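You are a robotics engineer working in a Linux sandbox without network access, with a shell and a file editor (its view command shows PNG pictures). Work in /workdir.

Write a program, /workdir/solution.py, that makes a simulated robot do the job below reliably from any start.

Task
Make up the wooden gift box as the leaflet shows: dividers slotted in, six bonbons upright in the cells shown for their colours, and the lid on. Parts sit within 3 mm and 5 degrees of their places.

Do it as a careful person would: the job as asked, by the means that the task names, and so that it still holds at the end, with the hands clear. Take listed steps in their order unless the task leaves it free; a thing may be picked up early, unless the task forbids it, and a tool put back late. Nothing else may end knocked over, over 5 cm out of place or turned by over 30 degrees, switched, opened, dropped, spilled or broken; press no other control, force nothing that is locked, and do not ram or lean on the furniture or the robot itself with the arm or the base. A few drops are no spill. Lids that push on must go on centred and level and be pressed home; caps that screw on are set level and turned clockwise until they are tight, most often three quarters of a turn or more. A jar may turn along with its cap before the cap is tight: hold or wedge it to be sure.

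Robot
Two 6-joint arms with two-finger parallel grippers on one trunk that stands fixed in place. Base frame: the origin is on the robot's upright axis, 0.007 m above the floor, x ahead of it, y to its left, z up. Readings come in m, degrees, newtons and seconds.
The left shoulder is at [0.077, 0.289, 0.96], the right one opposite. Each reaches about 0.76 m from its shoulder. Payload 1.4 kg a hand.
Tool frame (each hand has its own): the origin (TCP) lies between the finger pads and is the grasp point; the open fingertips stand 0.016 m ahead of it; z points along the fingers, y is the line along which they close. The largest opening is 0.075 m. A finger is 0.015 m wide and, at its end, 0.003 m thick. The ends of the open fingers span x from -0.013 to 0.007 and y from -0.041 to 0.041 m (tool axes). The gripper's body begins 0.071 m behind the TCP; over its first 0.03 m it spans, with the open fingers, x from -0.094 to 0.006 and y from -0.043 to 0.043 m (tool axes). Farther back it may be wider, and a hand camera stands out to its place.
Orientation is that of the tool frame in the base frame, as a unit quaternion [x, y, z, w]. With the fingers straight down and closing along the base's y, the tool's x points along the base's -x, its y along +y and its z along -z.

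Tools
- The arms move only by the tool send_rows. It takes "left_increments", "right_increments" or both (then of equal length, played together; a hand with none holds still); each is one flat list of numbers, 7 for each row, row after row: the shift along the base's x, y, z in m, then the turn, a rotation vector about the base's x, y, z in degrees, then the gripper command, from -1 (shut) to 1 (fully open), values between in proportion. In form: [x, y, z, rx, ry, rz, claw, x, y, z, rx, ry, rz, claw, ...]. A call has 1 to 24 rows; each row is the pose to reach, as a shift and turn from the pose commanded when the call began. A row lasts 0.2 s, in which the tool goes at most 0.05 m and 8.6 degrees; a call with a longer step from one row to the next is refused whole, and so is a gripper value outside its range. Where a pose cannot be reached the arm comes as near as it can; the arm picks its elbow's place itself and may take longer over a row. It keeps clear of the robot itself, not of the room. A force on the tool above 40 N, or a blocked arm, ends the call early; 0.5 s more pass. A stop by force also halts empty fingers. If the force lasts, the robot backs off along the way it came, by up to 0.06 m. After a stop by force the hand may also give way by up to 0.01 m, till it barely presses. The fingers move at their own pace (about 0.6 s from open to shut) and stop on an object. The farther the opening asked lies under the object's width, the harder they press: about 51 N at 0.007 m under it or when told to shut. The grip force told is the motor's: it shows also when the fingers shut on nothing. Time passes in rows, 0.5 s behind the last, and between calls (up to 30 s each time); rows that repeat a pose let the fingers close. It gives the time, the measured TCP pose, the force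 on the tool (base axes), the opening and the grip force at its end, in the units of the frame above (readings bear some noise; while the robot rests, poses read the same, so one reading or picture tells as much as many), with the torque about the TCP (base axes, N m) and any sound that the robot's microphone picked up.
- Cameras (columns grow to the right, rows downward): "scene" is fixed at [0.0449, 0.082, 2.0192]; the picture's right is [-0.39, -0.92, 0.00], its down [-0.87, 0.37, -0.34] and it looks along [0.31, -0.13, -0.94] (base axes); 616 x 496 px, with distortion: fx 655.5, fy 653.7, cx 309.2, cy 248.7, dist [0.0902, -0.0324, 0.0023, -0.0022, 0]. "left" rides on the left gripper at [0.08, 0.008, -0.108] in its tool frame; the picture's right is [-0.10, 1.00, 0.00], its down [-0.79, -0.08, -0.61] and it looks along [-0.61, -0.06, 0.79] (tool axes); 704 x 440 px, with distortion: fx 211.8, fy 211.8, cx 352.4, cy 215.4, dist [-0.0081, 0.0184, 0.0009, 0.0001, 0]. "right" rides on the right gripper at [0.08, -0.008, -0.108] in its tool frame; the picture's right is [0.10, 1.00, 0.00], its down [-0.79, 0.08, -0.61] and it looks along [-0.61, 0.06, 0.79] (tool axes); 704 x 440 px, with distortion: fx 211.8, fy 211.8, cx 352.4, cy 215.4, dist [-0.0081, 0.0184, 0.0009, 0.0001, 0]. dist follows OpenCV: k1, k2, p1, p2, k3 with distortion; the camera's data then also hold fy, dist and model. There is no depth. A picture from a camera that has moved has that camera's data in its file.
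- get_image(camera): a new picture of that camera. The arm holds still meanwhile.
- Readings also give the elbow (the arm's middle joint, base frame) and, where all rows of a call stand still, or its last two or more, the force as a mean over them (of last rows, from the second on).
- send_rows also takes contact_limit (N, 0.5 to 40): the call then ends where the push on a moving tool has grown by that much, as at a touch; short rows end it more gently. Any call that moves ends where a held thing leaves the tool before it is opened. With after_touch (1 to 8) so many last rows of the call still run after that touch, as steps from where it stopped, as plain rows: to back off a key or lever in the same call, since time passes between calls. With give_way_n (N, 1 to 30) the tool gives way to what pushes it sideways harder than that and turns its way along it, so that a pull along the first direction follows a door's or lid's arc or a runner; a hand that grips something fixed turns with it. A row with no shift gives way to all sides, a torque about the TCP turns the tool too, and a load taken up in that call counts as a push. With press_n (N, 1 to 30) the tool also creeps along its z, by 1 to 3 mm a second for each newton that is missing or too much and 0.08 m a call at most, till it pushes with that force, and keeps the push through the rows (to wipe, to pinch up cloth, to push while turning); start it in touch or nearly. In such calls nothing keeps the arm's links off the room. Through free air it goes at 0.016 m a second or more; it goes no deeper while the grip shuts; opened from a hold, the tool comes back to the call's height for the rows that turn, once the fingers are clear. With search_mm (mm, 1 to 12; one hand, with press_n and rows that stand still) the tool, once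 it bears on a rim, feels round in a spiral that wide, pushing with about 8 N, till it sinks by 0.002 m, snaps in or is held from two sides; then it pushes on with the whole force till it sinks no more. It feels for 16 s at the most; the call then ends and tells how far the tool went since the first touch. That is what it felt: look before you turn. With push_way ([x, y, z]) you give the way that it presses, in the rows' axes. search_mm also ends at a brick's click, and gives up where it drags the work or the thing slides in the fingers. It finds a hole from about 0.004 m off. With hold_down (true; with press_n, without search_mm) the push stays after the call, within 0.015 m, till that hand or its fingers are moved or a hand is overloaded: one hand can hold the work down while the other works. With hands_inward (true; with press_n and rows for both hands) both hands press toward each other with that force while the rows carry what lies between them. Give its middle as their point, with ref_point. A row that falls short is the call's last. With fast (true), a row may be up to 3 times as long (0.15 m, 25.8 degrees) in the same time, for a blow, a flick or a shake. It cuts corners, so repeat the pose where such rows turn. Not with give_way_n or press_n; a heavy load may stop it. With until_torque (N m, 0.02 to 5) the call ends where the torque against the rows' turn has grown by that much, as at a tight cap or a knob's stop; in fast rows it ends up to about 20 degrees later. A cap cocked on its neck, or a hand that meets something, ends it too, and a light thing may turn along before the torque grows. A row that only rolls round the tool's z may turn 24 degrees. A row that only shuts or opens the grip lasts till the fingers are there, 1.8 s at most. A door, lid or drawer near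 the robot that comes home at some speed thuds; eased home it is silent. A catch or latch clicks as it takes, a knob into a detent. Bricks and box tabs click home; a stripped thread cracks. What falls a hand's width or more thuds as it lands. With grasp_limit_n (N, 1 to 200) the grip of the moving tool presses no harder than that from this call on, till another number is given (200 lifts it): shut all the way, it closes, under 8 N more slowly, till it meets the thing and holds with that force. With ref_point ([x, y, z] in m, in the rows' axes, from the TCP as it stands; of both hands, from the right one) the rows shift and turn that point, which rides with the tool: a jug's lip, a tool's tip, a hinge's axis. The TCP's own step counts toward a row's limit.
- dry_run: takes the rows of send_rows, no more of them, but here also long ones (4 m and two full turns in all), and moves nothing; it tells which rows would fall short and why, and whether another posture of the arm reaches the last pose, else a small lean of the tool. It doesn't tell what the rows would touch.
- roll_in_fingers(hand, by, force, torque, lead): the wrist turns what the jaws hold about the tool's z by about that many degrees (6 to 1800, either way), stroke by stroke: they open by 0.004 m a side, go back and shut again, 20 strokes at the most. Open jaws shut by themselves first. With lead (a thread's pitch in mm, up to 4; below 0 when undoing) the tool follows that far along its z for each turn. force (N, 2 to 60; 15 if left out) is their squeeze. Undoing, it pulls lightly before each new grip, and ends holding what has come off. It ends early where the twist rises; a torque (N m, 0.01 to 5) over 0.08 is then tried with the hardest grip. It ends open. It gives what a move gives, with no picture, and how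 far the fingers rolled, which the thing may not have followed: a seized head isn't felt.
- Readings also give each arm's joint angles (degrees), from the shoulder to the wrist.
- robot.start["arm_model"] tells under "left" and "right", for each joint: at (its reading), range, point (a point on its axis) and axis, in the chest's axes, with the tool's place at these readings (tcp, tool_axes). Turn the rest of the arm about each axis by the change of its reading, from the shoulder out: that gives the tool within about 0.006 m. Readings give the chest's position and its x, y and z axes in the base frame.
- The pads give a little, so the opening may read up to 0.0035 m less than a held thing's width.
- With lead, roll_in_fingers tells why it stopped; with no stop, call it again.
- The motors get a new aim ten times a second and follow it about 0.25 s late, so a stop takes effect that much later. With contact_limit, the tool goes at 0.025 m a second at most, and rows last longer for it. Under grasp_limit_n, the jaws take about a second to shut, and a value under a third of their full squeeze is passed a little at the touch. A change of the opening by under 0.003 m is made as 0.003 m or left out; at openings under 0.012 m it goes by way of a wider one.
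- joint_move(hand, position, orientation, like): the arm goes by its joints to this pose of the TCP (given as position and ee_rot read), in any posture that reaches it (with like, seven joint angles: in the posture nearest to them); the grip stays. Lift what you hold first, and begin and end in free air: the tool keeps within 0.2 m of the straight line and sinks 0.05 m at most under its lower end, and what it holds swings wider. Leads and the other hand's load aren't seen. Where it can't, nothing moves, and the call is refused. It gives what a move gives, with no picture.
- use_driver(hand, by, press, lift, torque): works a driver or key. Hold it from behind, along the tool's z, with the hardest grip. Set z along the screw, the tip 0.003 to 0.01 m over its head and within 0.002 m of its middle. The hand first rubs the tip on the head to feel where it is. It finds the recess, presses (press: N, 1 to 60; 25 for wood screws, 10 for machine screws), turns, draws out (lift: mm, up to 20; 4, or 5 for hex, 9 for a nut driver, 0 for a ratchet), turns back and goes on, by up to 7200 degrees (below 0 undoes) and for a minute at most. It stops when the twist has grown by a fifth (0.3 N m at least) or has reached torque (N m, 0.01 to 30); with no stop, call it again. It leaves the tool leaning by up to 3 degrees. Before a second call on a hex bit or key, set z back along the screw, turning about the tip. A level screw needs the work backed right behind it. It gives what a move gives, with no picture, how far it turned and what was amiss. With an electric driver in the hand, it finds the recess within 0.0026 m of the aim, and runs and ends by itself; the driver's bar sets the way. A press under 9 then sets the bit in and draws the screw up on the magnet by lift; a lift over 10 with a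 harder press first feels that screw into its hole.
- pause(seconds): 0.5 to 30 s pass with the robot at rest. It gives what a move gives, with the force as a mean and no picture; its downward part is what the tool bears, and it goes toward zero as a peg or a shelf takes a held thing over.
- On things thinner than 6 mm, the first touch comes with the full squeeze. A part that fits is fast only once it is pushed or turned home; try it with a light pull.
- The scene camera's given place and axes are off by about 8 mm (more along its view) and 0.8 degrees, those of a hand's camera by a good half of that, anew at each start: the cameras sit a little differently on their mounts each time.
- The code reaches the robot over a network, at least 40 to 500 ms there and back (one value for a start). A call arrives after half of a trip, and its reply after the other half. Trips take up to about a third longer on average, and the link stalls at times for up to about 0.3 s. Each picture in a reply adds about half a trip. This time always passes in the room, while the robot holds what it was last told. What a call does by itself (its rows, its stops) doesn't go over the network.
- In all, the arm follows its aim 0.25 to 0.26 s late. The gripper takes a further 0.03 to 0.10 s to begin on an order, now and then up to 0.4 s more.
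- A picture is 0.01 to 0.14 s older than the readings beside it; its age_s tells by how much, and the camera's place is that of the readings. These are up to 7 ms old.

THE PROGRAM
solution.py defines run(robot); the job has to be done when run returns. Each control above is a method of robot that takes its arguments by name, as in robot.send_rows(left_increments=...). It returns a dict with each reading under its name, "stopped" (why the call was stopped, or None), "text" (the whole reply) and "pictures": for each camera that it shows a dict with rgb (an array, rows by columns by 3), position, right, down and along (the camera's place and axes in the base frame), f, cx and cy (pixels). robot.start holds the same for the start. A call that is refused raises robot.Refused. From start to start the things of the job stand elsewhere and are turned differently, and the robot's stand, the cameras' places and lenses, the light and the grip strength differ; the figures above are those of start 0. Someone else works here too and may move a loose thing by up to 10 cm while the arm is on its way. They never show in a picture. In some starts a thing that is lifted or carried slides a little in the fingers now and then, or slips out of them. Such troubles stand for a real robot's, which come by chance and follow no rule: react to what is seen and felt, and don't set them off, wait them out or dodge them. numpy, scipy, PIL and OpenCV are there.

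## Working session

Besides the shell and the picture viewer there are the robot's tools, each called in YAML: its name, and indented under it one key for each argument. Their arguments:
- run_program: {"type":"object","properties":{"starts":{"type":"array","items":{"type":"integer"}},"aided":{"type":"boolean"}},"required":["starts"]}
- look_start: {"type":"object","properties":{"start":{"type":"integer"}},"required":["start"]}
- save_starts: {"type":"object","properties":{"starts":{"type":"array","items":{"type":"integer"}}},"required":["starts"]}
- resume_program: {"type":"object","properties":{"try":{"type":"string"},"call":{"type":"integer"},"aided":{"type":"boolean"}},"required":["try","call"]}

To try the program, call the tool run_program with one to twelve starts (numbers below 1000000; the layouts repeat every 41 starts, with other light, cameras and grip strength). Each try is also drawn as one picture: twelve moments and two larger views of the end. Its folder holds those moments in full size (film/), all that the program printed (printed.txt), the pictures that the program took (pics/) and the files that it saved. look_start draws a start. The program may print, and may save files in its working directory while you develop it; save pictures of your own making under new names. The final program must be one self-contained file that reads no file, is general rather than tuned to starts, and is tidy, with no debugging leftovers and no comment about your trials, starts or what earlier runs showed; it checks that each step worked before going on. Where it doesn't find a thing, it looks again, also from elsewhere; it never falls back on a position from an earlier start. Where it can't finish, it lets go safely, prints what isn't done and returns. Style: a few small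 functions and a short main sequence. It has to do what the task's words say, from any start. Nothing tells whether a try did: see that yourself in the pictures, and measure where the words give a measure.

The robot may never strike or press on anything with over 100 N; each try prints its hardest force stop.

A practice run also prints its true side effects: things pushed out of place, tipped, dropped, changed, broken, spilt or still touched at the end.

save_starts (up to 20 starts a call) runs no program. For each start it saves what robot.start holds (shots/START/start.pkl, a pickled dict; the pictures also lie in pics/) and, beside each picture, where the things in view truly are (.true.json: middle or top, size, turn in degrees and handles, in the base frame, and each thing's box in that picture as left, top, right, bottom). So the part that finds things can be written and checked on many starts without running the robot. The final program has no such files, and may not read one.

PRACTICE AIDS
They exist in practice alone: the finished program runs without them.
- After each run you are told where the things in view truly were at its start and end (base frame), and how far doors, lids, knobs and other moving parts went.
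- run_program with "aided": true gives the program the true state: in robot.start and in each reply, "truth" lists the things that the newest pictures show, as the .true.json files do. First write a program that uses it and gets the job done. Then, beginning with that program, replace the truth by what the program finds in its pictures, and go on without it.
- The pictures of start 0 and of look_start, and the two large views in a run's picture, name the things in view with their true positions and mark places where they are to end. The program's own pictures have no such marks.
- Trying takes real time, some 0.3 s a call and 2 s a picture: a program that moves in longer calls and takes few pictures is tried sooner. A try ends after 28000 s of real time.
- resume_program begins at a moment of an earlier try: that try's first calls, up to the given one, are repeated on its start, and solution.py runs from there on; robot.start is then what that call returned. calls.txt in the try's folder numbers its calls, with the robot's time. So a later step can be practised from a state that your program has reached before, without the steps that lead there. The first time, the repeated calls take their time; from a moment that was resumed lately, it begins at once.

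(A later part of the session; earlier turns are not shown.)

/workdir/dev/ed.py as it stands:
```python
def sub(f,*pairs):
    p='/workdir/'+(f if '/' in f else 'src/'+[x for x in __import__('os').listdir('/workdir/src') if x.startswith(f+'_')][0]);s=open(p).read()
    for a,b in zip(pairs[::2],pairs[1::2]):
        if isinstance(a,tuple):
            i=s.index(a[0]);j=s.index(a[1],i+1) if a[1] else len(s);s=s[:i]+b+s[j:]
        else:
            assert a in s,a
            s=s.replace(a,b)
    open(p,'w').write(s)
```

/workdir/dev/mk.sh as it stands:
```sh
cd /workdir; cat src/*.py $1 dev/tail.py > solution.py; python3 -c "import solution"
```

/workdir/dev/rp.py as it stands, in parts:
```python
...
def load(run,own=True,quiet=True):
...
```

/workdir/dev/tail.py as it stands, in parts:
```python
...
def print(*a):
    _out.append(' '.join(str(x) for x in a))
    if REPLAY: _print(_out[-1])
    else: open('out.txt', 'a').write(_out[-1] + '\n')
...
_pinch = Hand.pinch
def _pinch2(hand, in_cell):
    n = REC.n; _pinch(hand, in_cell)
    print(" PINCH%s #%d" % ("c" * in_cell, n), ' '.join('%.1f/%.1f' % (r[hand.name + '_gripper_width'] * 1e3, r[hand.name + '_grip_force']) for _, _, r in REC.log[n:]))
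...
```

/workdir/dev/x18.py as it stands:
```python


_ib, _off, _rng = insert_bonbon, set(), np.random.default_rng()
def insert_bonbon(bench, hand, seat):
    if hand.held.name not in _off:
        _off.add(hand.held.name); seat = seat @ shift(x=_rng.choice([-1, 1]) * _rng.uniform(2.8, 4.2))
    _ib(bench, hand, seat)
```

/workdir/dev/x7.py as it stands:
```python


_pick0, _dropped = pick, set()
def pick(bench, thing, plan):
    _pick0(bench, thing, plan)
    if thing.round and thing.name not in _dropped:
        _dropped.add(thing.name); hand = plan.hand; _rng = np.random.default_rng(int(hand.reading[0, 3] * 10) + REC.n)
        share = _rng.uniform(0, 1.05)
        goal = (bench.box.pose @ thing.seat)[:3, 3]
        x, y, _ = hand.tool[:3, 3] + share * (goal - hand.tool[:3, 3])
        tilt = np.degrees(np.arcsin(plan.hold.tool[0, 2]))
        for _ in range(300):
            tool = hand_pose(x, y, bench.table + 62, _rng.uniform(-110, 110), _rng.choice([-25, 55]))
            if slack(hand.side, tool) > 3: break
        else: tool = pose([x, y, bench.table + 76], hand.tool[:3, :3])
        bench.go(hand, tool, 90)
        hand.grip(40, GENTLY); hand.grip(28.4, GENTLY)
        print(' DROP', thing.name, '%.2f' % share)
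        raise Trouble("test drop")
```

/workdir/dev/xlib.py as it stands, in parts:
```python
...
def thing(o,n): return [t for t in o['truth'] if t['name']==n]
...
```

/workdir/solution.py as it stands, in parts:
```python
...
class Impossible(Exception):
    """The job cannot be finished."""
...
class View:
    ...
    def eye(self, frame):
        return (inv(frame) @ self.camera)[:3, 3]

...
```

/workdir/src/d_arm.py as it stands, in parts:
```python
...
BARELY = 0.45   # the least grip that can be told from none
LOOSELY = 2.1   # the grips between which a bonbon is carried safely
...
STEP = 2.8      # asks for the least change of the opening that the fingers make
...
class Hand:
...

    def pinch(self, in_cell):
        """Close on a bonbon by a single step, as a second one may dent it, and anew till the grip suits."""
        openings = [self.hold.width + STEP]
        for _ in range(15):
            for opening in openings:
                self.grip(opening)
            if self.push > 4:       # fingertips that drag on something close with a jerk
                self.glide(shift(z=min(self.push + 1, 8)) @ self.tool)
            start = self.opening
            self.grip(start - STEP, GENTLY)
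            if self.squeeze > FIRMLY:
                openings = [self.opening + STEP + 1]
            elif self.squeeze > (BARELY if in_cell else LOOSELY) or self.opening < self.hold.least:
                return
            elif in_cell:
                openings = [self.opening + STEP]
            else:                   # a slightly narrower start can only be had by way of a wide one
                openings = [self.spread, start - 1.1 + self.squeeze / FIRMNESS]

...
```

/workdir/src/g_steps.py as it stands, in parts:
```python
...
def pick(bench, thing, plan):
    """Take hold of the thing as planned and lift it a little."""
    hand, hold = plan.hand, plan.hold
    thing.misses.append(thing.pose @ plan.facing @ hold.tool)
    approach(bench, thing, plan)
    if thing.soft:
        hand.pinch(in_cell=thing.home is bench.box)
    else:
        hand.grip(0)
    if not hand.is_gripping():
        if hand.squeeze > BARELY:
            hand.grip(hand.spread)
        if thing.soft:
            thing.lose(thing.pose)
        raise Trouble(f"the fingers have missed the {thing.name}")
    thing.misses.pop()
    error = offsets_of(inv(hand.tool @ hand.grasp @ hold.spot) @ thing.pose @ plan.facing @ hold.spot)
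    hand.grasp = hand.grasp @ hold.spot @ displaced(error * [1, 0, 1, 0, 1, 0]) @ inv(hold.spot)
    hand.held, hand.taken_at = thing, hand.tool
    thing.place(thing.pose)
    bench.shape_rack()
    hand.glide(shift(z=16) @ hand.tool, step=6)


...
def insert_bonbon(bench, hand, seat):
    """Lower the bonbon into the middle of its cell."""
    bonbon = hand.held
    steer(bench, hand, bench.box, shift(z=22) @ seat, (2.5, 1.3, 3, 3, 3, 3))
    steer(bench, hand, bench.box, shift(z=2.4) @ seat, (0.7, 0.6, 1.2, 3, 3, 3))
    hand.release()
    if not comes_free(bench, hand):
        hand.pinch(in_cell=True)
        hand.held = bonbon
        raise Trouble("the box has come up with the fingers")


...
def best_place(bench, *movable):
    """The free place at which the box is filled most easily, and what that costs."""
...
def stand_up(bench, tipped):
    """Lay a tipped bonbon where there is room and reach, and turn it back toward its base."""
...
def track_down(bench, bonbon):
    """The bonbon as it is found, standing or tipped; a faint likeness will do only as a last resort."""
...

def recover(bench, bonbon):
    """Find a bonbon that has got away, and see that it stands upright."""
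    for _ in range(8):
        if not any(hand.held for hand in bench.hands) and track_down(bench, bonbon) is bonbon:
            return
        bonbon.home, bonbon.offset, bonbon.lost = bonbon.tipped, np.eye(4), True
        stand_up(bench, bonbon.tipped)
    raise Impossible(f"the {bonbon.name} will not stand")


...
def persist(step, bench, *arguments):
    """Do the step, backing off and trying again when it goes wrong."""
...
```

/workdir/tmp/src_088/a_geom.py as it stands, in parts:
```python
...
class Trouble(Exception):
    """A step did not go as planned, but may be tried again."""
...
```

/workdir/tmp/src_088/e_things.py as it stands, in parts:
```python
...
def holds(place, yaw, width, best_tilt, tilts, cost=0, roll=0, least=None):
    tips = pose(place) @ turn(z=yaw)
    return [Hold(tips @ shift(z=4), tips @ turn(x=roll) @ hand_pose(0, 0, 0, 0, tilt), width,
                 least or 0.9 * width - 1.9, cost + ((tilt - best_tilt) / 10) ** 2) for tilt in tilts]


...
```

```bash
cd /workdir; ls -t dev | head -40; grep -l "resume\|REPLAY" dev/* 2>/dev/null | head; tail -60 runs/090_start246/out.txt | cut -c1-200
```

```text
t180.py
x20.py
pn.py
x7.py
t179.py
x19.py
t172.py
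tail.py
x18.py
x16.py
t178.py
t177.py
x17.py
t176.py
t175.py
t174.py
x15.py
t173.py
x14.py
t171.py
t170.py
t166.py
t165.py
pc.py
t164.py
t163.py
t162.py
t161.py
t160.py
x12.py
t154.py
t153.py
t152.py
t151.py
cl.py
t150.py
t149.py
t148.py
t147.py
t146.py
dev/rp.py
dev/tail.py
 SEAT #766 long divider 0.3 [ 0.  -0.   0.  -0.  -0.   0.2] T[-0.7 -1.2  0. ] 0 0.00
  #768 box [  0.3  32.8  52.4 -19.5 -35.  -58. ] q 0.97 F [-2 -2  0] z 1.1
 SEAT #768 short divider 0.3 [-0.   0.  -0.   0.  -0.   0.2] T[-0.9  0.1  0. ] 0 0.00
  #771 box [ 14.7 -13.2  49.   50.  -12.9 143.2] q 0.98 F [2 1 0] z 1.8
 SEAT #771 short divider 0.3 [ 0.   0.  -0.  -0.   0.   0.3] T[-0.3  0.6  0. ] 0 0.00
  #773 box [  -5.6    0.    51.9  -54.2   -6.7 -157. ] q 1.00 F [0 0 1] z 1.8
 SEAT #773 green bonbon 1.0 [ 0.7 -0.6] T[ 0.1 -0.7 -0.5] 0 0.98
  #775 box [ -7.   19.6  50.9 -30.3 -29.9 -86.4] q 0.98 F [ 0  0 -1] z 1.9
 SEAT #775 brown bonbon 0.4 [0.5 0.4] T[ 0.6 -0.7 -0.5] 0 1.00
  #777 box [ 13.3   4.7  50.7 -20.2 -34.4 -57.6] q 0.99 F [0 0 0] z 1.5
 SEAT #777 pink bonbon 1.1 [-0.7  0.4] T[-1.4 -0.6 -0.5] 0 1.00
 PICK #777 orange bonbon right at [ 512.3 -224.3  750.8] tilt 15 yaw 7 to yaw -18 roll 8
  #781 orange bonbon [-1.6  3.1 25.5 -0.   0.1 -0. ] q 1.00 F [-1  1  0] z 4.6
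  #784 orange bonbon [-0.6  0.   0.1  0.   0.2  0.2] q 1.00 F [-2  1  1] z 3.9
 PINCH #784 31.5/0.0 28.1/2.6
 DROP orange bonbon 0.21
Trying again: test drop
 BACK #791
 SEEK #799 or [ 485 -185] ('ti', [480, -126, -138], '') 1.07 t146 ('T', [475, -121, 757], 146)
 CARRY tipped bonbon [ 480 -126 -138] [ 329 -166 -105]
 PICK #799 tipped bonbon right at [ 480.5 -126.2  750.9] tilt -12 yaw -18 to yaw -78 roll 8
Trying again: the tipped bonbon is not where it was
 BACK #803
 SEEK #807 or [ 480 -126] ('ti', [484, -118, 53], '') 1.15 t146 ('T', [475, -121, 757], 146)
 CARRY tipped bonbon [ 484 -118   53] [472  79  59]
 PICK #807 tipped bonbon right at [ 484.7 -118.9  749.5] tilt 17 yaw -6 to yaw 102 roll 8
Trying again: the tipped bonbon is not where it was
 BACK #811
 SEEK #815 or [ 484 -118] ('ti', [484, -121, 66], '') 1.15 t180 ('T', [475, -121, 757], 146)
 CARRY tipped bonbon [ 484 -121   66] [432  39  59]
 PICK #815 tipped bonbon right at [ 484.2 -122.   752.1] tilt -0 yaw -24 to yaw 72 roll 0
Trying again: the tipped bonbon is not where it was
 BACK #819
 SEEK #823 or [ 484 -121] ('ti', [484, -122, -126], '') 1.18 t180 ('T', [475, -121, 757], 146)
 CARRY tipped bonbon [ 484 -122 -126] [ 329 -166 -105]
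 PICK #823 tipped bonbon right at [ 484.5 -122.6  753.6] tilt -5 yaw -6 to yaw -78 roll 0
Trying again: the tipped bonbon is not where it was
 BACK #827
 SEEK #831 or [ 484 -122] ('ti', [484, -123, -28], '') 1.16 t180 ('T', [475, -121, 757], 146)
 CARRY tipped bonbon [ 484 -123  -28] [472  69  59]
 PICK #831 tipped bonbon right at [ 484.4 -123.1  752. ] tilt 20 yaw -28 to yaw 162 roll -8
Trying again: the tipped bonbon is not where it was
 BACK #835
 SEEK #839 or [ 484 -123] ('ti', [483, -122, 52], '') 1.17 t180 ('T', [475, -121, 757], 146)
 CARRY tipped bonbon [ 483 -122   52] [452  59  59]
 PICK #839 tipped bonbon right at [ 483.9 -122.9  753.6] tilt 12 yaw -8 to yaw 102 roll 8
Trying again: the tipped bonbon is not where it was
 BACK #843
 SEEK #847 or [ 483 -122] ('ti', [484, -122, -132], '') 1.17 t180 ('T', [475, -121, 757], 146)
 CARRY tipped bonbon [ 484 -122 -132] [ 329 -166 -105]
 PICK #847 tipped bonbon right at [ 484.3 -122.3  753.2] tilt -5 yaw -12 to yaw -78 roll 0
Trying again: the tipped bonbon is not where it was
 BACK #851
 SEEK #855 or [ 484 -122] ('ti', [484, -122, 55], '') 1.16 t180 ('T', [475, -121, 757], 146)
 CARRY tipped bonbon [ 484 -122   55] [490 146  75]
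 PICK #855 tipped bonbon left at [ 484.3 -122.3  753.2] tilt -0 yaw -34 to yaw 72 roll 0
Trying again: the tipped bonbon is not where it was
 BACK #861
Stopping, as a step went wrong too often. Not in place: orange bonbon, white bonbon, purple bonbon, lid
END calls 865 pics 238 t 2200.1 cpu 198
```

```bash
cd /workdir; cat dev/rp.py; cat dev/x16.py | head -60; cat dev/x17.py | head -60
```

```text
"""replay: python3 dev/rp.py RUN [own] [n n n ...] -> sheet of the fits in those calls"""
import sys,glob,pickle,json,os,cv2,numpy as np
def load(run,own=True,quiet=True):
    d=glob.glob(f'/workdir/runs/*{run}')[0];G={}
    src=open(d+'/solution.py').read() if own else ''.join(open(f).read() for f in sorted(glob.glob('/workdir/src/*.py'))+['/workdir/dev/tail.py'])
    exec(compile(src,'sol','exec'),G);G['REPLAY']=True
    if quiet: G['_print']=lambda *a:0
    start,log=pickle.load(open(d+'/log.pkl','rb'));files=[f for f in sorted(glob.glob(d+'/pics/*.png'),key=lambda f:int(os.path.basename(f).split('_')[0])) if '/000_' not in f]
    idx={i+1:f for i,f in zip([i for i,l in enumerate(log) if l[0]=='get_image'],files)}
    class R:
        Refused=RuntimeError;n=0;stop=1e9
        def do(s,name,kw):
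            if s.n>=min(len(log),s.stop) or log[s.n][0]!=name: raise SystemExit
            o=dict(log[s.n][2]);s.n+=1
            if name=='get_image': o['pictures']={k:{**p,'n':s.n,'rgb':cv2.imread(idx[s.n])[...,::-1].copy()} for k,p in o['pictures'].items()}
            return o
        def send_rows(s,**kw): return s.do('send_rows',kw)
        def get_image(s,**kw): return s.do('get_image',kw)
        def pause(s,**kw): return s.do('pause',kw)
    r=R();r.start=start;r.log=log;r.idx=idx;return G,r
class Keep(dict):
    def setdefault(s,k,v): return dict.setdefault(s,k,v) if k in s.keep else v
def play(G,r,stop=1e9,keep=None):
    if keep is not None: G['FITS']=Keep();G['FITS'].keep={min([m for m in r.idx if m>=n] or [max(r.idx)]) for n in keep}
    r.stop=stop
    try: G['run'](r)
    except SystemExit: pass
def show(G,r,ns,k=2,box=(182,20,522,270),cols=2):
    ims=[]
    for n in ns:
        n=min([m for m in r.idx if m>=n] or [max(r.idx)])
        im=cv2.resize(cv2.imread(r.idx[n]),None,fx=k,fy=k,interpolation=cv2.INTER_CUBIC);txt=str(n)
        if n in G['FITS'] and not os.environ.get('RAW'):
            v,*F=G['FITS'][n];best={}
            for s,T,q in F:
                if q>best.get(id(s),(0,0,-1))[2]: best[id(s)]=(s,T,q)
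            for (s,T,q),col in zip(best.values(),[(0,255,0),(255,0,255),(255,255,0),(0,255,255)]*9):
                txt+=' %.2f'%q
                try:
                    for u in v.project(s,T)[1]: cv2.circle(im,tuple(int(round(a)) for a in (u+.5)*k-.5),int(k>=3),col,-1)
                except Exception: pass
        im=im[int(box[1]*k):int(box[3]*k),int(box[0]*k):int(box[2]*k)].copy();cv2.putText(im,txt,(3,16),0,.55,(0,255,255),2);ims.append(im)
    while len(ims)%cols: ims.append(ims[0]*0)
    cv2.imwrite('/workdir/tmp/a.png',np.vstack([np.hstack(ims[i:i+cols]) for i in range(0,len(ims),cols)]))
if __name__=='__main__':
    G,r=load(sys.argv[1],not os.environ.get('NEW'),not os.environ.get('NEW'));ns=[int(a) for a in sys.argv[2:]]
    if not os.environ.get('RAW'): play(G,r,max(ns)+4 if ns else 1e9,ns)
    if ns: show(G,r,ns,*eval(os.environ.get('V','()')))


def run(robot):
    r = robot.start
    hand = Hand.__new__(Hand); hand.robot, hand.name, hand.side = robot, 'left', 1
    hand.errors = np.zeros(6); hand.note(r); hand.command, hand.sag = hand.reading, np.zeros(3); hand.claw = SNUG / 37.5 - 1
    print(hand.opening, hand.squeeze, r['left_wrist_force'], hand.reading[:3, 3])
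    hand.glide(shift(z=16) @ hand.tool)
    print(hand.opening, hand.squeeze, hand.push, hand.reading[:3, 3])
    hand.glide(shift(z=36) @ hand.tool)
    print(hand.opening, hand.squeeze, hand.push, hand.reading[:3, 3])
import numpy as np, pickle
def run(robot):
    rng = np.random.default_rng(1); res = []
    def grip(o, f, mode='s'):
        c = o / 37.5 - 1; kw = {}
        rows = [0, 0, 0, 0, 0, 0, c] * 3
        if mode == 'f': kw['fast'] = True
        if mode == 'm': rows = [0, 0, 0.0012, 0, 0, 0, c] + rows[:14]
        r = robot.send_rows(left_increments=rows, grasp_limit_n=f, **kw)
        return r['left_gripper_width'] * 1e3, r['t']
    for mode, f in (('s', 200), ('s', 1), ('f', 200), ('m', 200), ('m', 1), ('s', 4), ('s', 10)):
        for d in (1.2, 2, 2.8, 3.2, 3.6, 4, 4.5, 5, 5.5, 6.5, 8, -2, -2.8, -3.4, -4, -4.5, -5, -6.5):
            for k in range(2):
                grip(55, 200); w, t = grip(32, 200); v, t2 = grip(w - d, f, mode)
                res.append((mode, f, d, w, v, t2 - t))
    pickle.dump(res, open('res.pkl', 'wb'))
```

```bash
cd /workdir; cp -r src tmp/src_091; cd dev; cat > /tmp/e1.py <<'EOF'
from ed import sub
sub('d',
 'def pinch(self, in_cell):', 'def pinch(self, in_cell, enough):',
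 'elif self.squeeze > (BARELY if in_cell else LOOSELY) or self.opening < self.hold.least:',
 'elif self.squeeze > enough or self.opening < self.hold.least:',
 '''            elif in_cell:
                openings = [self.opening + STEP]
            else:                   # a slightly narrower start can only be had by way of a wide one
''', '''            elif in_cell:           # a slightly narrower start can only be had by a detour
                openings = self.opening + np.array([STEP, -0.7, STEP - 1])
            else:
''')
sub('g',
 'hand.pinch(in_cell=thing.home is bench.box)',
 'hand.pinch(in_cell=thing.home is bench.box, enough=BARELY if thing.home and thing.round else LOOSELY)',
 'hand.pinch(in_cell=True)', 'hand.pinch(in_cell=True, enough=BARELY)',
 ('def recover(bench, bonbon):', '        bonbon.home, bonbon.offset'),
 '''def clear_around(bench, tipped):
    """Take the box away from a tipped bonbon that lies so close to it that it could not be taken."""
    if len(tipped.misses) > 1 and not tipped.home and (abs(inv(bench.box.pose) @ tipped.pose)[:2, 3] < (100, 80)).all():
        tipped.misses.clear()
        cost, place = best_place(bench, bench.box)
        if cost < np.inf:
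            persist(carry, bench, bench.box, place)
            raise Trouble("the box was in the way of a tipped bonbon")


def recover(bench, bonbon):
    """Find a bonbon that has got away, and see that it stands upright."""
    for _ in range(8):
        if not any(hand.held for hand in bench.hands) and track_down(bench, bonbon) is bonbon:
            return
''',
 '''        stand_up(bench, bonbon.tipped)
''', '''        clear_around(bench, bonbon.tipped)
        stand_up(bench, bonbon.tipped)
''')
sub('dev/tail.py', 'def _pinch2(hand, in_cell):', 'def _pinch2(hand, in_cell, enough):', '_pinch(hand, in_cell)', '_pinch(hand, in_cell, enough)')
EOF
PYTHONPATH=. python3 /tmp/e1.py; grep -n "pinch" ../src/*.py; cat ../src/b_shapes.py | sed -n 100,208p
```

```text
../src/d_arm.py:192:    def pinch(self, in_cell, enough):
../src/g_steps.py:102:        hand.pinch(in_cell=thing.home is bench.box, enough=BARELY if thing.home and thing.round else LOOSELY)
../src/g_steps.py:219:        hand.pinch(in_cell=True, enough=BARELY)
        self.spots = [(colour, np.vstack([circle(11, 14, 12), circle(4, 14, 4)]), 1),
                      (colour, circle(22, 14, 12), -1)]
        self.ways_to_lie = [TippedDome(colour, tilt) for tilt in (0, 88, 111, 146, 180)]

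    def outline(self, eye):
        corners = silhouette(self.points, eye)
        following = np.roll(corners, 1, 0)
        matt = (corners[:, 2] < 20) | (unit(eye)[2] > 0.75)     # seen from low down, its top gleams
        return (corners + following)[matt] / 2, unit(following - corners)[matt]


class TippedDome:
    """A bonbon whose top has tipped over toward x by this angle."""

    symmetry = 360

    def __init__(self, colour, tilt):
        profile = [(14.3, -2.5), (13.8, -12)]
        profile += [(13.6 * np.cos(a), 0.9 + 10.4 * np.sin(a)) for a in np.linspace(0, 1.5, 10)]
        points = np.vstack([circle(radius, height, 36) for radius, height in profile])
        self.body = grounded(turn(y=tilt), points)
        self.colour, self.tilt, self.points = colour, tilt, moved(self.body, points)
        self.hulls, self.spots = [self.points], self.spots_from(UP)

    def spots_from(self, eye):
        across = np.vstack([circle(r, np.sqrt(13 ** 2 - r ** 2), 2 * r) for r in (2, 5, 8, 10)])
        face, around = (self.body[:3, 3] + spots @ facing_axes(eye) for spots in (across, circle(19, 0, 16)))
        height = moved(inv(self.body), face)[:, 2]
        dome, cup = face[height > -1.5], face[height < -3.5]
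        paper = ("brown", cup, len(cup)) if self.colour == "brown" else ("cup", cup, len(cup) / 2)
        return [spot for spot in ((self.colour, dome, len(dome)), paper, (self.colour, around, -15)) if spot[2]]

    def outline(self, eye):
        corners = silhouette(self.points, eye)
        points, ways = along(list(zip(corners, np.roll(corners, 1, 0))), least=1)
        rim = self.points[:0 if self.colour == "brown" else 36]
        outward = unit(rim - self.body[:3, 3])
        shown = dot(outward, unit(eye - rim))[:, 0] > 0.2
        return np.vstack([points, rim[shown]]), np.vstack([ways, np.cross(outward, self.body[:3, 2])[shown]])


def box_shape():
    walls = [[(-72, s * 43.4, 0), (72, s * 50.4, RIM)] for s in (-1, 1)]
    walls += [[(s * 64.8, -50.4, 0), (s * 72, 50.4, RIM)] for s in (-1, 1)]
    grooves = [((s * 64.8, y, RIM), (s * 72, y, RIM)) for s in (-1, 1) for y in (-3.7, 3.7)]
    spots = [("wood", dots(ring(68.4, 46.9, RIM)), 1),
             ("wood", dots(ring(78, 56, RIM) + ring(78, 56, 0)), -1),
             ("ribbon", grid([-8, 8], [-35, -20, 20, 35], [RIM]), -0.5)]
    return Solid(walls + [[(-72, -50.4, 0), (72, 50.4, FLOOR)]],
                 cuboid(72, 50.4, 0.5, RIM) + ring(64.8, 43.4, RIM) + grooves, spots)


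def lid_shape():
    blocks = [[(-72, -50.4, PLUG), (72, 50.4, LID_TOP)], [(-23.6, -6.6, LID_TOP), (23.6, 6.6, 28)]]
    ribbon = [((x, -50.4, LID_TOP), (x, 50.4, LID_TOP)) for x in (-17.9, 17.9)]
    spots = [("wood", grid([-66, -48, -30, 30, 48, 66], [-45, -22, 22, 45], [LID_TOP]), 1),
             ("ribbon", grid([-9, 9], [-45, -30, 30, 45], [LID_TOP]), 1),
             ("wood", dots(ring(80, 58, LID_TOP)), -1)]
    return Solid(blocks, cuboid(72, 50.4, PLUG, LID_TOP) + cuboid(23.6, 6.6, LID_TOP, 28) + ribbon,
                 spots)


def divider_shape(half):
    spots = [("slat", dots([((-half, 0, z), (half, 0, z)) for z in (12, 17)]), 1),
             ("slat", dots(ring(half + 10, 12, 12)), -1)]
    return Solid([[(-half, -1.5, 0), (half, 1.5, SLAT)]], cuboid(half, 1.5, 0, SLAT), spots)


def rack_shape(dividers):
    """The rack with these (shape, pose) dividers. Once it is touched they may lean in their slots."""
    blocks, edges = [[(-55, -25, 0), (55, 25, RACK_TOP)]], cuboid(55, 25, 0.3, RACK_TOP)
    edges += [moved(slot, [(-25, side, 5.8), (25, side, 5.8)])
              for slot in RACK_SLOTS[:3 - len(dividers)] for side in (-1.9, 1.9)]
    spots = [("table", dots(ring(66, 36, 9)), 0.4), ("table", dots(ring(50, 20, RACK_TOP)), -0.7)]
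    for shape, slot in dividers:
        blocks.append(moved(slot, shape.blocks[0]))
        edges += [moved(slot, edge) for edge in shape.edges[:4 if len(dividers) < 3 else None]]
    if dividers:
        spots[:0] = [("slat", np.vstack([moved(slot, shape.spots[i][1]) for shape, slot in dividers]), weight)
                     for i, weight in enumerate((1, -0.5))]
    return Solid(blocks, edges, spots, symmetry=360)


def finger_corners(opening, side):
    """The corners of a finger's outline in the tool frame: down its back, up its outer side."""
    corners = np.array([(-33.7, 0.9, -16.1), (-6.7, 0, TIP), (6, 0, TIP), (6, 2.7, TIP),
                        (6.2, 7.4, -11.3), (6.1, 15.7, -31.1)])
    return (corners + [0, opening / 2, 0]) * [1, side, 1]


def finger_edges(opening):
    chains = [finger_corners(opening, side)[::side] for side in (-1, 1)]
    return [edge for chain in chains for edge in zip(chain, chain[1:])]


def gripper_hulls(opening):
    """What the gripper hides from its camera, as convex pieces in the tool frame."""
    hulls = [grid([-94, 6], [-52, 52], [-71, -88]), grid([-60, 6], [-60, 60], [-59, -71])]
    for side in (-1, 1):
        corners = finger_corners(max(opening, 0), side)
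        root = np.array([(-68, 0, -60), (6, 0, -60), (6, 26, -48), (6, 27, -66)]) + [0, opening / 2, 0]
        hulls += [corners[:5], np.vstack([corners[[0, 2, 4, 5]], root * [1, side, 1]])]
    return hulls


BOX, LID = box_shape(), lid_shape()
FINGER_PROFILE = along(finger_edges(0), step=1)[0] * [1, 0, 1]
```

```bash
cd /workdir/dev; cat > /tmp/e2.py <<'EOF'
from ed import sub
sub('g',
 ('def clear_around(bench, tipped):', '    raise Impossible(f"the {bonbon.name} will not stand")'),
 '''def clear_around(bench, bonbon):
    """Take the box away from a tipped bonbon that lies too close beside it to be taken."""
    bonbon.tipped.misses.clear()
    bonbon.place(bonbon.tipped.pose)
    cost, place = best_place(bench, bench.box)
    if cost < np.inf:
        persist(carry, bench, bench.box, place)


def recover(bench, bonbon):
    """Find a bonbon that has got away, and see that it stands upright."""
    tipped = bonbon.tipped
    for _ in range(8):
        if not any(hand.held for hand in bench.hands) and track_down(bench, bonbon) is bonbon:
            return
        bonbon.home, bonbon.offset, bonbon.lost = tipped, np.eye(4), True
        beside_box = not tipped.home and (abs(inv(bench.box.pose) @ tipped.pose)[:2, 3] < (100, 80)).all()
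        if beside_box and len(tipped.misses) > 1:
            clear_around(bench, bonbon)
        else:
            stand_up(bench, tipped)
''')
EOF
PYTHONPATH=. python3 /tmp/e2.py
cat > x21.py <<'EOF'


_run1 = run
def run(robot):
    """replay an earlier try's log up to a call, then go on live"""
    import glob, os, pickle
    d, N = HYB
    start, log = pickle.load(open(d + '/log.pkl', 'rb'))
    files = [f for f in sorted(glob.glob(d + '/pics/*.png'), key=lambda f: int(os.path.basename(f).split('_')[0])) if '/000_' not in f]
    idx = {i + 1: f for i, f in zip([i for i, l in enumerate(log) if l[0] == 'get_image'], files)}
    class R:
        Refused = robot.Refused; n = 0
        def do(s, name, kw):
            if s.n >= N: return getattr(robot, name)(**kw)
            assert log[s.n][0] == name, s.n
            o = dict(log[s.n][2]); s.n += 1
            if name == 'get_image': o['pictures'] = {k: {**p, 'n': s.n, 'rgb': cv2.imread(idx[s.n])[..., ::-1].copy()} for k, p in o['pictures'].items()}
            return o
        def send_rows(s, **kw): return s.do('send_rows', kw)
        def get_image(s, **kw): return s.do('get_image', kw)
    r = R(); r.start = start
    _run1(r)
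EOF
cd ..; sed -n 805,815p runs/090_start246/calls.txt | cut -c1-150
(cat src/*.py dev/x7.py dev/tail.py; echo "HYB = ('/workdir/runs/090_start246', 811)"; cat dev/x21.py) > solution.py; python3 -c "import solution"; grep -n "PINCHc" runs/090_start246/out.txt
```

```text
805 1976.5 s send_rows
806 1981.6 s send_rows
807 1981.9 s get_image
808 1988.4 s send_rows
809 1993.7 s send_rows
810 1998.9 s send_rows
811 1999.2 s get_image
812 2002.2 s send_rows
813 2007.5 s send_rows
814 2012.3 s send_rows
815 2012.6 s get_image
96: PINCHc #245 33.8/0.1 33.8/0.1 29.8/0.0 32.8/0.0 29.8/0.0 32.8/0.0 29.8/0.5
108: PINCHc #308 33.8/0.1 29.8/0.1 33.0/0.0 29.0/0.1 31.9/0.0 27.9/0.1 30.9/0.1 26.9/0.3 29.8/0.1 26.0/0.4 29.0/0.0 25.2/0.9
123: PINCHc #383 34.4/0.0 31.3/4.0
```

```bash
cd /workdir; python3 - <<'EOF'
s=open('solution.py').read()
s=s.replace("elif self.squeeze > enough or","elif self.squeeze > (BARELY if in_cell and REC.n < 811 else enough) or")
s=s.replace("openings = self.opening + np.array([STEP, -0.7, STEP - 1])","openings = self.opening + np.array([STEP, -0.7, STEP - 1] if REC.n > 811 else [STEP])")
open('solution.py','w').write(s)
EOF
python3 -c "import solution"; diff <(sed -n '/^def approach/,/^def let_go/p' runs/090_start246/solution.py) <(sed -n '/^def approach/,/^def let_go/p' solution.py)
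```

```text
30c30
<         hand.pinch(in_cell=thing.home is bench.box)
---
>         hand.pinch(in_cell=thing.home is bench.box, enough=BARELY if thing.home and thing.round else LOOSELY)
```

resume_program:
  try: "090_start246"
  call: 811
  aided: true

```text
start 246: the program ran to its end; ended at 3712 s after 689 calls; force stops 0; side effects: bonbon blueberry broken; picture: runs/092_start246/film.png
truly, at the start (base frame, m): wooden gift box middle [0.464, -0.067, 0.764], turned 153.0 degrees; long divider middle [0.394, 0.139, 0.765], turned -24.0 degrees; short divider middle [0.378, 0.102, 0.765], turned -24.0 degrees; short divider middle [0.361, 0.066, 0.765], turned -24.0 degrees; brown bonbon middle [0.396, -0.198, 0.76], turned 80.0 degrees; purple bonbon middle [0.454, -0.208, 0.76], turned 80.0 degrees; green bonbon middle [0.444, -0.265, 0.76], turned 80.0 degrees; orange bonbon middle [0.511, -0.218, 0.76], turned 80.0 degrees; pink bonbon middle [0.501, -0.275, 0.76], turned 80.0 degrees; white bonbon middle [0.558, -0.285, 0.76], turned 80.0 degrees; gift box lid middle [0.656, 0.077, 0.758], turned -96.0 degrees; yellow bonbon middle [0.387, -0.256, 0.76], turned 80.0 degrees; slat rack middle [0.378, 0.102, 0.753], turned -114.0 degrees; bonbon dish middle [0.477, -0.242, 0.748], turned -100.0 degrees
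truly, at the end (base frame, m): wooden gift box middle [0.388, -0.049, 0.764], turned -90.0 degrees; gift box lid middle [0.388, -0.05, 0.791], turned -90.0 degrees; yellow bonbon middle [0.387, -0.256, 0.76], turned 80.0 degrees; bonbon dish middle [0.477, -0.242, 0.748], turned -100.0 degrees; blue bonbon middle [0.568, -0.228, 0.76], turned 80.0 degrees; slat rack middle [0.378, 0.102, 0.753], turned -114.0 degrees
ink bonbon 2.3, orange bonbon 1.0, white bonbon 0.3, purple bonbon 2.1, lid 1.2
END calls 1500 pics 399 t 3711.5 cpu 226
```

```bash
cd /workdir; awk '/BACK #811/{f=1} f' runs/092_start246/out.txt | grep -v "^  #" | cut -c1-220 | grep -v "SEAT.*divider"
```

```text
 BACK #811
 SEEK #815 or [ 484 -118] ('ti', [484, -122, 50], '') 1.18 t180 ('T', [475, -121, 757], 146)
 CARRY box [404 -79 162] [380 -70 -90]
 PICK #815 box right at [404.6 -79.2 749.3] tilt 20 yaw -18 to yaw -18 roll 0
 SEEK #833 or [ 484 -122] ('ti', [484, -124, -162], '') 1.25 t180 ('T', [475, -121, 757], 146)
 CARRY tipped bonbon [ 484 -124 -162] [ 310 -215  -90]
 PICK #833 tipped bonbon right at [ 484.9 -124.4  752.8] tilt -10 yaw 18 to yaw 90 roll 0
 PINCH #840 34.0/0.0 30.0/0.1 47.0/0.0 33.2/0.0 29.2/0.1 47.0/0.1 32.1/0.2 28.6/3.1
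Trying again: the tipped bonbon is not where it was
 BACK #856
 SEEK #860 or [ 310 -215] ('ti', [311, -252, 89], '') 1.21 t88 ('T', [310, -251, 758], 88)
 CARRY tipped bonbon [ 311 -252   89] [ 310 -215  -90]
 PICK #860 tipped bonbon right at [ 311.6 -252.   751.9] tilt -10 yaw -90 to yaw 90 roll 0
 PINCH #869 33.6/0.1 29.6/0.4 46.6/0.0 32.5/0.0 28.8/1.5 46.8/0.0 31.7/0.1 28.3/2.7
Trying again: the tipped bonbon is not where it was
 BACK #886
 SEEK #890 or [ 310 -215] ('ti', [309, -232, -72], '') 1.29 t180 ('T', [307, -232, 756], 180)
 CARRY tipped bonbon [ 309 -232  -72] [ 310 -215  -90]
 PICK #890 tipped bonbon right at [ 309.1 -232.8  751.1] tilt -10 yaw 108 to yaw 90 roll 0
 PINCH #897 33.4/0.1 29.4/0.0 47.3/0.0 32.3/0.0 28.6/1.2 46.6/0.1 31.5/0.1 28.8/0.8 46.6/0.2 30.7/0.0 27.5/3.8
 PICK #915 tipped bonbon right at [ 313.3 -207.5  747.3] tilt -38 yaw 90 to yaw 90 roll 0
   #925 TEXT ["right joints allow a turn about the tool's z of: [220.0, -20.0]", 'stopped in row 3 (right hand): the held thing left the tool; the commanded pose is now the measured one']
 PINCH #923 31.5/0.0 29.0/6.9 33.0/0.1 29.6/3.9
Trying again: the fingers have missed the tipped bonbon
 BACK #928
 SEEK #932 or [ 315 -204] ('ti', [314, -204, 47], '') 1.24 t146 ('T', [308, -208, 757], 146)
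 CARRY tipped bonbon [ 314 -204   47] [490 146  75]
 PICK #932 tipped bonbon left at [ 314.5 -204.9  753.3] tilt -8 yaw -42 to yaw 180 roll -8
 PINCH #948 34.2/0.2 30.9/2.5
 PICK #958 tipped bonbon left at [491.4 146.5 753.3] tilt -38 yaw -105 to yaw 90 roll 0
 PINCH #971 30.9/0.0 27.7/4.2
 SEEK #980 or [492 140] ('ti', [490, 138, 55], '') 1.20 t146 ('T', [480, 142, 757], 146)
 CARRY tipped bonbon [490 138  55] [490 146  75]
 PICK #980 tipped bonbon left at [491.  138.6 751.9] tilt -10 yaw -124 to yaw 90 roll 0
 PINCH #986 33.6/0.1 29.6/0.7 46.6/0.0 32.5/0.1 28.8/1.2 46.8/0.0 31.7/0.1 29.0/0.9 46.8/0.1 30.9/0.1 27.7/4.0
 PICK #1004 tipped bonbon left at [490.5 142.6 747.7] tilt -38 yaw -105 to yaw 90 roll 0
 PINCH #1010 30.9/0.1 27.7/3.8
 SEEK #1019 or [489 142] ('ti', [491, 141, 77], '') 1.25 t88 ('T', [481, 145, 758], 88)
 PICK #1019 tipped bonbon left at [491.6 141.9 753.6] tilt -38 yaw -102 to yaw 90 roll 0
 PINCH #1029 31.7/0.0 28.1/3.2
 SEEK #1038 or [491 141] ('or', [490, 133, -151], '') 1.31 t0 ('T', [481, 137, 756], 0)
 PICK #1038 orange bonbon left at [490.8 133.8 754. ] tilt 20 yaw -2 to yaw -90 roll -8
 PINCH #1047 31.3/0.0 27.9/4.3
 SEAT #1070 orange bonbon 1.0 [-0.6  0.2] T[-1.   1.2 -0.5] 0 0.97
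 SEAT #1084 green bonbon 4.3 [-4.5 -0.7] T[-4.2 -1.4 -0.5] 0 0.98
 PICK #1084 green bonbon right at [414.7 -97.2 753.9] tilt 10 yaw 88 to yaw 88 roll -8
   #1095 TEXT ["right joints allow a turn about the tool's z of: [190.0, -50.0]", 'stopped in row 3 (right hand): the held thing left the tool; the commanded pose is now the measured one']
 PINCHc #1093 31.5/0.0 28.8/1.1
 SEAT #1111 green bonbon 0.4 [ 0.1 -0.1] T[ 0.8 -0.3 -0.5] 0 1.00
 SEAT #1125 green bonbon 0.4 [ 0. -0.] T[ 0.8 -0.3 -0.5] 0 1.00
 SEAT #1130 brown bonbon 1.2 [-3.3 -0.2] T[-0.5  1.4 -0.5] 0 0.95
 SEAT #1132 pink bonbon 2.0 [-1.5  0.9] T[-1.   1.2 -0.5] 0 1.00
 SEAT #1136 orange bonbon 1.0 [-0.6  0.3] T[-1.   1.2 -0.5] 0 1.00
 PICK #1136 white bonbon right at [ 557.4 -292.4  750.8] tilt 15 yaw 7 to yaw -2 roll 0
 PINCH #1143 30.9/0.1 27.5/4.2
 DROP white bonbon 0.00
Trying again: test drop
 BACK #1150
 SEEK #1159 wh [ 553 -304] ('wh', [555, -308, -166], '') 1.20 t0 ('T', [556, -301, 760], 0)
 PICK #1159 white bonbon right at [ 555.9 -308.1  753.4] tilt 15 yaw -1 to yaw -2 roll 0
 PINCH #1170 31.5/0.0 27.9/2.1 44.1/0.0 31.1/0.0 27.5/3.1
 SEAT #1191 white bonbon 0.4 [-0.2  0.5] T[ 0.4  0.6 -0.5] 0 1.00
 SEAT #1204 green bonbon 0.4 [ 0. -0.] T[ 0.8 -0.3 -0.5] 0 1.00
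 SEAT #1209 brown bonbon 1.2 [-3.3 -0.2] T[-0.5  1.4 -0.5] 0 0.98
 SEAT #1211 pink bonbon 1.9 [-1.5  0.8] T[-1.   1.2 -0.5] 0 0.95
 SEAT #1215 orange bonbon 1.0 [-0.6  0.4] T[-1.   1.2 -0.5] 0 1.00
 SEAT #1218 white bonbon 0.5 [-0.1  0.5] T[ 0.4  0.6 -0.5] 0 0.96
 PICK #1218 purple bonbon right at [ 455.8 -213.1  750.8] tilt 15 yaw 7 to yaw 88 roll 8
 PINCH #1224 31.5/0.1 28.1/2.8
 DROP purple bonbon 0.93
Trying again: test drop
 BACK #1231
 SEEK #1244 pu [373 -16] None 0.78 t88 ('T', [358, 5, 763], 105)
 SEEK #1269 pu [373 -16] ('ti', [370, 5, 88], 'boxed') 0.77 t88 ('T', [358, 5, 763], 105)
 CARRY tipped bonbon [370   5  88] [ 509  213 -105]
 PICK #1269 tipped bonbon left at [370.5   5.3 754.4] tilt -10 yaw -92 to yaw 88 roll -8
 PINCHc #1280 34.0/0.0 33.8/0.1 30.9/0.0 33.8/0.0 29.8/0.1 32.8/0.1 28.8/0.4 31.7/0.1 27.7/0.1 30.9/0.0 26.9/0.1 29.8/0.0 25.8/0.3 28.8/0.2 24.8/0.1 27.7/0.0 23.9/1.0 27.1/0.2 23.3/2.7
Trying again: the tipped bonbon is not in the hand
 BACK #1307
 SEEK #1320 pu [506 213] None 0.77 t88 ('T', [361, -5, 763], 88)
 SEEK #1344 pu [370 -10] ('ti', [368, -5, 88], 'boxed') 1.02 t88 ('T', [361, -5, 763], 88)
 CARRY tipped bonbon [368  -5  88] [ 509  213 -105]
 PICK #1344 tipped bonbon left at [368.3  -5.1 754.9] tilt -10 yaw -91 to yaw 89 roll -8
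 PINCHc #1357 32.3/0.0 29.4/0.7 31.9/0.0 28.8/0.1 31.7/0.1 28.8/0.0 31.7/0.0 27.7/0.1 30.9/0.0 26.9/0.0 29.8/0.1 25.8/0.2 28.8/0.0 25.8/0.5 29.0/0.1 25.2/1.3 28.1/0.1 25.4/0.8 28.3/0.0 24.8/2.5 27.7/0.2 24.6/3.3
 PICK #1388 tipped bonbon left at [508.3 218.1 745.4] tilt -38 yaw 75 to yaw 89 roll 0
 PINCH #1396 31.5/0.0 27.5/0.2 44.5/0.1 30.4/0.0 26.5/0.0 44.5/0.1 29.4/0.1 26.5/0.0 44.5/0.1 28.6/0.1 25.0/2.5
   #1413 TEXT ['left hand out of reach, approached as far as the arm can: row 15 (row 15: joint 4 at its end (1 is at the shoulder); short by 0.001 m and 3.0 degrees)', "left joints allow a turn about the tool's z of: [0
 SEEK #1414 pu [509 227] ('pu', [510, 243, 1], '') 1.20 t0 ('T', [502, 249, 756], 0)
 PICK #1414 purple bonbon left at [510.4 243.4 746. ] tilt 15 yaw 2 to yaw -91 roll -8
 PINCH #1425 31.1/0.2 27.7/3.6
 SEAT #1442 purple bonbon 1.7 [-0.3 -2.5] T[-0.6 -1.6 -0.5] 0 0.78
 SEAT #1453 green bonbon 0.7 [ 0.3 -0.1] T[ 0.4  0.4 -0.5] 0 0.98
 SEAT #1458 brown bonbon 1.0 [-3.  -0.8] T[-0.4 -0.  -0.5] 0 1.00
 SEAT #1460 pink bonbon 2.3 [-2.   0.4] T[-2.4  1.4 -0.5] 0 0.96
 SEAT #1464 orange bonbon 1.0 [-0.5  0.3] T[-0.4  0.4 -0.5] 0 1.00
 SEAT #1467 white bonbon 0.3 [0.1 0. ] T[-0.6  0.  -0.5] 0 1.00
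 SEAT #1471 purple bonbon 2.1 [-1.2 -2.1] T[-0.6 -1.6 -0.5] 0 0.74
 PICK #1471 lid left at [664.9  68.5 745.4] tilt 0 yaw -7 to yaw -1 roll 0
   #1492 TEXT ["left joints allow a turn about the tool's z of: [170.0, -60.0]", "stopped in row 13 (left hand): the force on the tool changed by as much as was asked; the commanded pose now lies on the row's line, as fa
 SEAT #1497 lid 1.2 [2.5 5.3 1.2 0.6 0.1 0.7] T[ 1.   0.  -0.5] 0 0.92
Done. Seen off their places by: long divider 0.0, short divider 0.3, short divider 0.6, green bonbon 0.7, brown bonbon 1.0, pink bonbon 2.3, orange bonbon 1.0, white bonbon 0.3, purple bonbon 2.1, lid 1.2
END calls 1500 pics 399 t 3711.5 cpu 226
```

```bash
cd /workdir; ls runs/090_start246 runs/092_start246; grep -rh "broken" runs/0[6-9]*/*.txt runs/0[6-9]*/*.json 2>/dev/null | head; python3 - <<'EOF'
import pickle
s,l=pickle.load(open('/workdir/runs/092_start246/log.pkl','rb'))
for n,k,r in l[::-1]:
    if n=='get_image' and r.get('truth'):
        print(r['truth'][:3]);break
EOF
```

```text
runs/090_start246:
calls.txt
film
film.png
log.pkl
out.txt
pics
printed.txt
solution.py

runs/092_start246:
calls.txt
film
film.png
log.pkl
out.txt
pics
printed.txt
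solution.py
[{'name': 'wooden gift box', 'centre': [0.388, -0.049, 0.764], 'size': [0.144, 0.101, 0.04], 'yaw': -90.0, 'tilt': 0, 'foot_top_z': [0.744, 0.784]}, {'name': 'long divider', 'centre': [0.388, -0.05, 0.758], 'size': [0.135, 0.003, 0.018], 'yaw': 90.0, 'tilt': 0, 'foot_top_z': [0.749, 0.767]}, {'name': 'short divider', 'centre': [0.388, -0.028, 0.758], 'size': [0.086, 0.003, 0.018], 'yaw': 1.0, 'tilt': 0, 'foot_top_z': [0.749, 0.767]}]
```

```bash
cd /workdir; python3 - <<'EOF'
import pickle
s,l=pickle.load(open('/workdir/runs/092_start246/log.pkl','rb'))
for i,(n,k,r) in enumerate(l):
    if n=='send_rows':
        for h in ('left','right'):
            f=r[h+'_grip_force'];w=r[h+'_gripper_width']*1e3
            if f>4.6 and 18<w<36: print(i+1,h,round(w,1),f)
EOF
grep -n "PINCH\|PICK" runs/092_start246/out.txt | cut -c1-140 | head -50
```

```text
182 right 27.5 4.7
184 right 27.5 4.8
641 right 30.2 6.3
642 right 30.2 5.1
689 left 27.7 4.8
728 left 27.5 4.9
925 right 29.0 6.9
1013 left 27.7 4.8
1014 left 27.7 4.7
1428 left 27.7 5.3
3: PICK #22 box right at [467.6 -69.9 748.8] tilt 20 yaw -28 to yaw 152 roll 0
8: PICK #38 long divider left at [403.6 136.4 760. ] tilt 20 yaw -26 to yaw -15 roll 0
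20: PICK #69 short divider left at [388.   98.7 758. ] tilt 25 yaw -25 to yaw -106 roll 0
43: PICK #119 short divider right at [372.7  61.9 756.9] tilt 20 yaw -25 to yaw 76 roll 0
55: PICK #152 green bonbon right at [ 444.5 -270.2  750.8] tilt 15 yaw 7 to yaw -12 roll -8
58: PINCH #158 30.9/0.0 27.7/4.2
63: PICK #172 green bonbon right at [ 426.  -216.8  753.1] tilt 15 yaw -7 to yaw -12 roll -8
66: PINCH #178 30.7/0.1 27.5/4.4
82: PICK #210 brown bonbon right at [ 396.4 -202.5  750.8] tilt 15 yaw 6 to yaw 78 roll 0
85: PINCH #216 31.5/0.0 27.9/1.9 44.1/0.0 31.1/0.2 27.7/2.8
92: PICK #232 tipped bonbon left at [389.2 -95.3 754. ] tilt -8 yaw -12 to yaw 78 roll -8
96: PINCHc #245 33.8/0.1 33.8/0.1 29.8/0.0 32.8/0.0 29.8/0.0 32.8/0.0 29.8/0.5
105: PICK #298 tipped bonbon left at [ 391.9 -109.6  754.6] tilt -0 yaw -102 to yaw 78 roll 0
108: PINCHc #308 33.8/0.1 29.8/0.1 33.0/0.0 29.0/0.1 31.9/0.0 27.9/0.1 30.9/0.1 26.9/0.3 29.8/0.1 26.0/0.4 29.0/0.0 25.2/0.9
117: PICK #367 tipped bonbon left at [395.2 -95.6 754.8] tilt -0 yaw -102 to yaw 78 roll 0
123: PINCHc #383 34.4/0.0 31.3/4.0
128: PICK #398 tipped bonbon left at [475.2 182.  749.4] tilt 0 yaw 32 to yaw -101 roll 0
132: PINCH #407 34.0/0.0 30.0/0.1 47.0/0.0 33.0/0.0 29.0/0.1 47.0/0.1 31.9/0.2 27.9/0.0 47.0/0.0 31.1/0.1 27.1/0.1 47.0/0.1 30.0/0.0 26.0/0.
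134: PICK #437 tipped bonbon left at [509.4 215.3 750.1] tilt -38 yaw 75 to yaw -11 roll 0
139: PINCH #448 31.1/0.0 27.7/4.1
142: PICK #457 brown bonbon left at [510.9 229.  752.3] tilt 20 yaw -1 to yaw -101 roll 0
145: PINCH #464 30.9/0.0 27.5/4.2
159: PICK #500 short divider right at [420.4 -79.9 753.6] tilt 20 yaw 82 to yaw 79 roll 0
179: PICK #545 short divider right at [379.3 -78.9 754.6] tilt 20 yaw 71 to yaw 76 roll 0
203: PICK #591 pink bonbon right at [ 501.1 -281.3  750.8] tilt 15 yaw 7 to yaw -12 roll -8
206: PINCH #598 30.9/0.1 27.7/3.4
212: PICK #612 tipped bonbon right at [ 406.3 -214.9  753.2] tilt -10 yaw -48 to yaw -12 roll 0
216: PINCH #621 33.6/0.0 30.9/0.0 46.8/0.0 32.8/0.1 29.4/2.9
218: PICK #634 tipped bonbon right at [ 316.9 -179.7  749.2] tilt -38 yaw 75 to yaw -12 roll 0
222: PINCH #640 30.2/6.3 30.2/5.1 34.2/0.2 31.7/1.7 44.7/0.1 33.6/0.1 30.7/4.4
227: PICK #652 tipped bonbon left at [ 313.5 -176.4  753.7] tilt -10 yaw 20 to yaw -12 roll -8
231: PINCH #662 33.6/0.1 30.7/0.0 46.6/0.0 32.5/0.1 29.2/3.4
233: PICK #675 tipped bonbon left at [504.7 209.5 748.7] tilt -38 yaw 75 to yaw -12 roll 0
239: PINCH #687 30.7/0.0 27.7/4.8 31.7/0.0 28.3/3.3
242: PICK #698 tipped bonbon left at [492.4 171.9 751.9] tilt -38 yaw -112 to yaw -12 roll 0
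246: PINCH #708 31.5/0.0 27.7/2.5
248: PICK #717 tipped bonbon left at [501.9 176.6 752.9] tilt -38 yaw -112 to yaw -12 roll 0
251: PINCH #723 30.9/0.1 27.7/4.2
253: PICK #732 pink bonbon left at [502.2 177.4 754. ] tilt 20 yaw -5 to yaw -12 roll -8
257: PINCH #741 31.7/0.1 28.1/2.9
278: PICK #777 orange bonbon right at [ 512.3 -224.3  750.8] tilt 15 yaw 7 to yaw -18 roll 8
281: PINCH #784 31.5/0.0 28.1/2.6
287: PICK #799 tipped bonbon right at [ 480.5 -126.2  750.9] tilt -12 yaw -18 to yaw -78 roll 8
292: PICK #807 tipped bonbon right at [ 484.7 -118.9  749.5] tilt 17 yaw -6 to yaw 102 roll 8
297: PICK #815 box right at [404.6 -79.2 749.3] tilt 20 yaw -18 to yaw -18 roll 0
303: PICK #833 tipped bonbon right at [ 484.9 -124.4  752.8] tilt -10 yaw 18 to yaw 90 roll 0
306: PINCH #840 34.0/0.0 30.0/0.1 47.0/0.0 33.2/0.0 29.2/0.1 47.0/0.1 32.1/0.2 28.6/3.1
311: PICK #860 tipped bonbon right at [ 311.6 -252.   751.9] tilt -10 yaw -90 to yaw 90 roll 0
315: PINCH #869 33.6/0.1 29.6/0.4 46.6/0.0 32.5/0.0 28.8/1.5 46.8/0.0 31.7/0.1 28.3/2.7
320: PICK #890 tipped bonbon right at [ 309.1 -232.8  751.1] tilt -10 yaw 108 to yaw 90 roll 0
```

```bash
cd /workdir/dev; PYTHONPATH=. python3 -c "
from ed import sub
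sub('g','hold, = holds((0, 0, 8), 180, 28.4, 0, [38])','hold, = holds((0, 0, 8), 180, 31, 0, [38], least=21)')
"; cd ..; sh dev/mk.sh dev/x18.py
```

```text
(no output)
```

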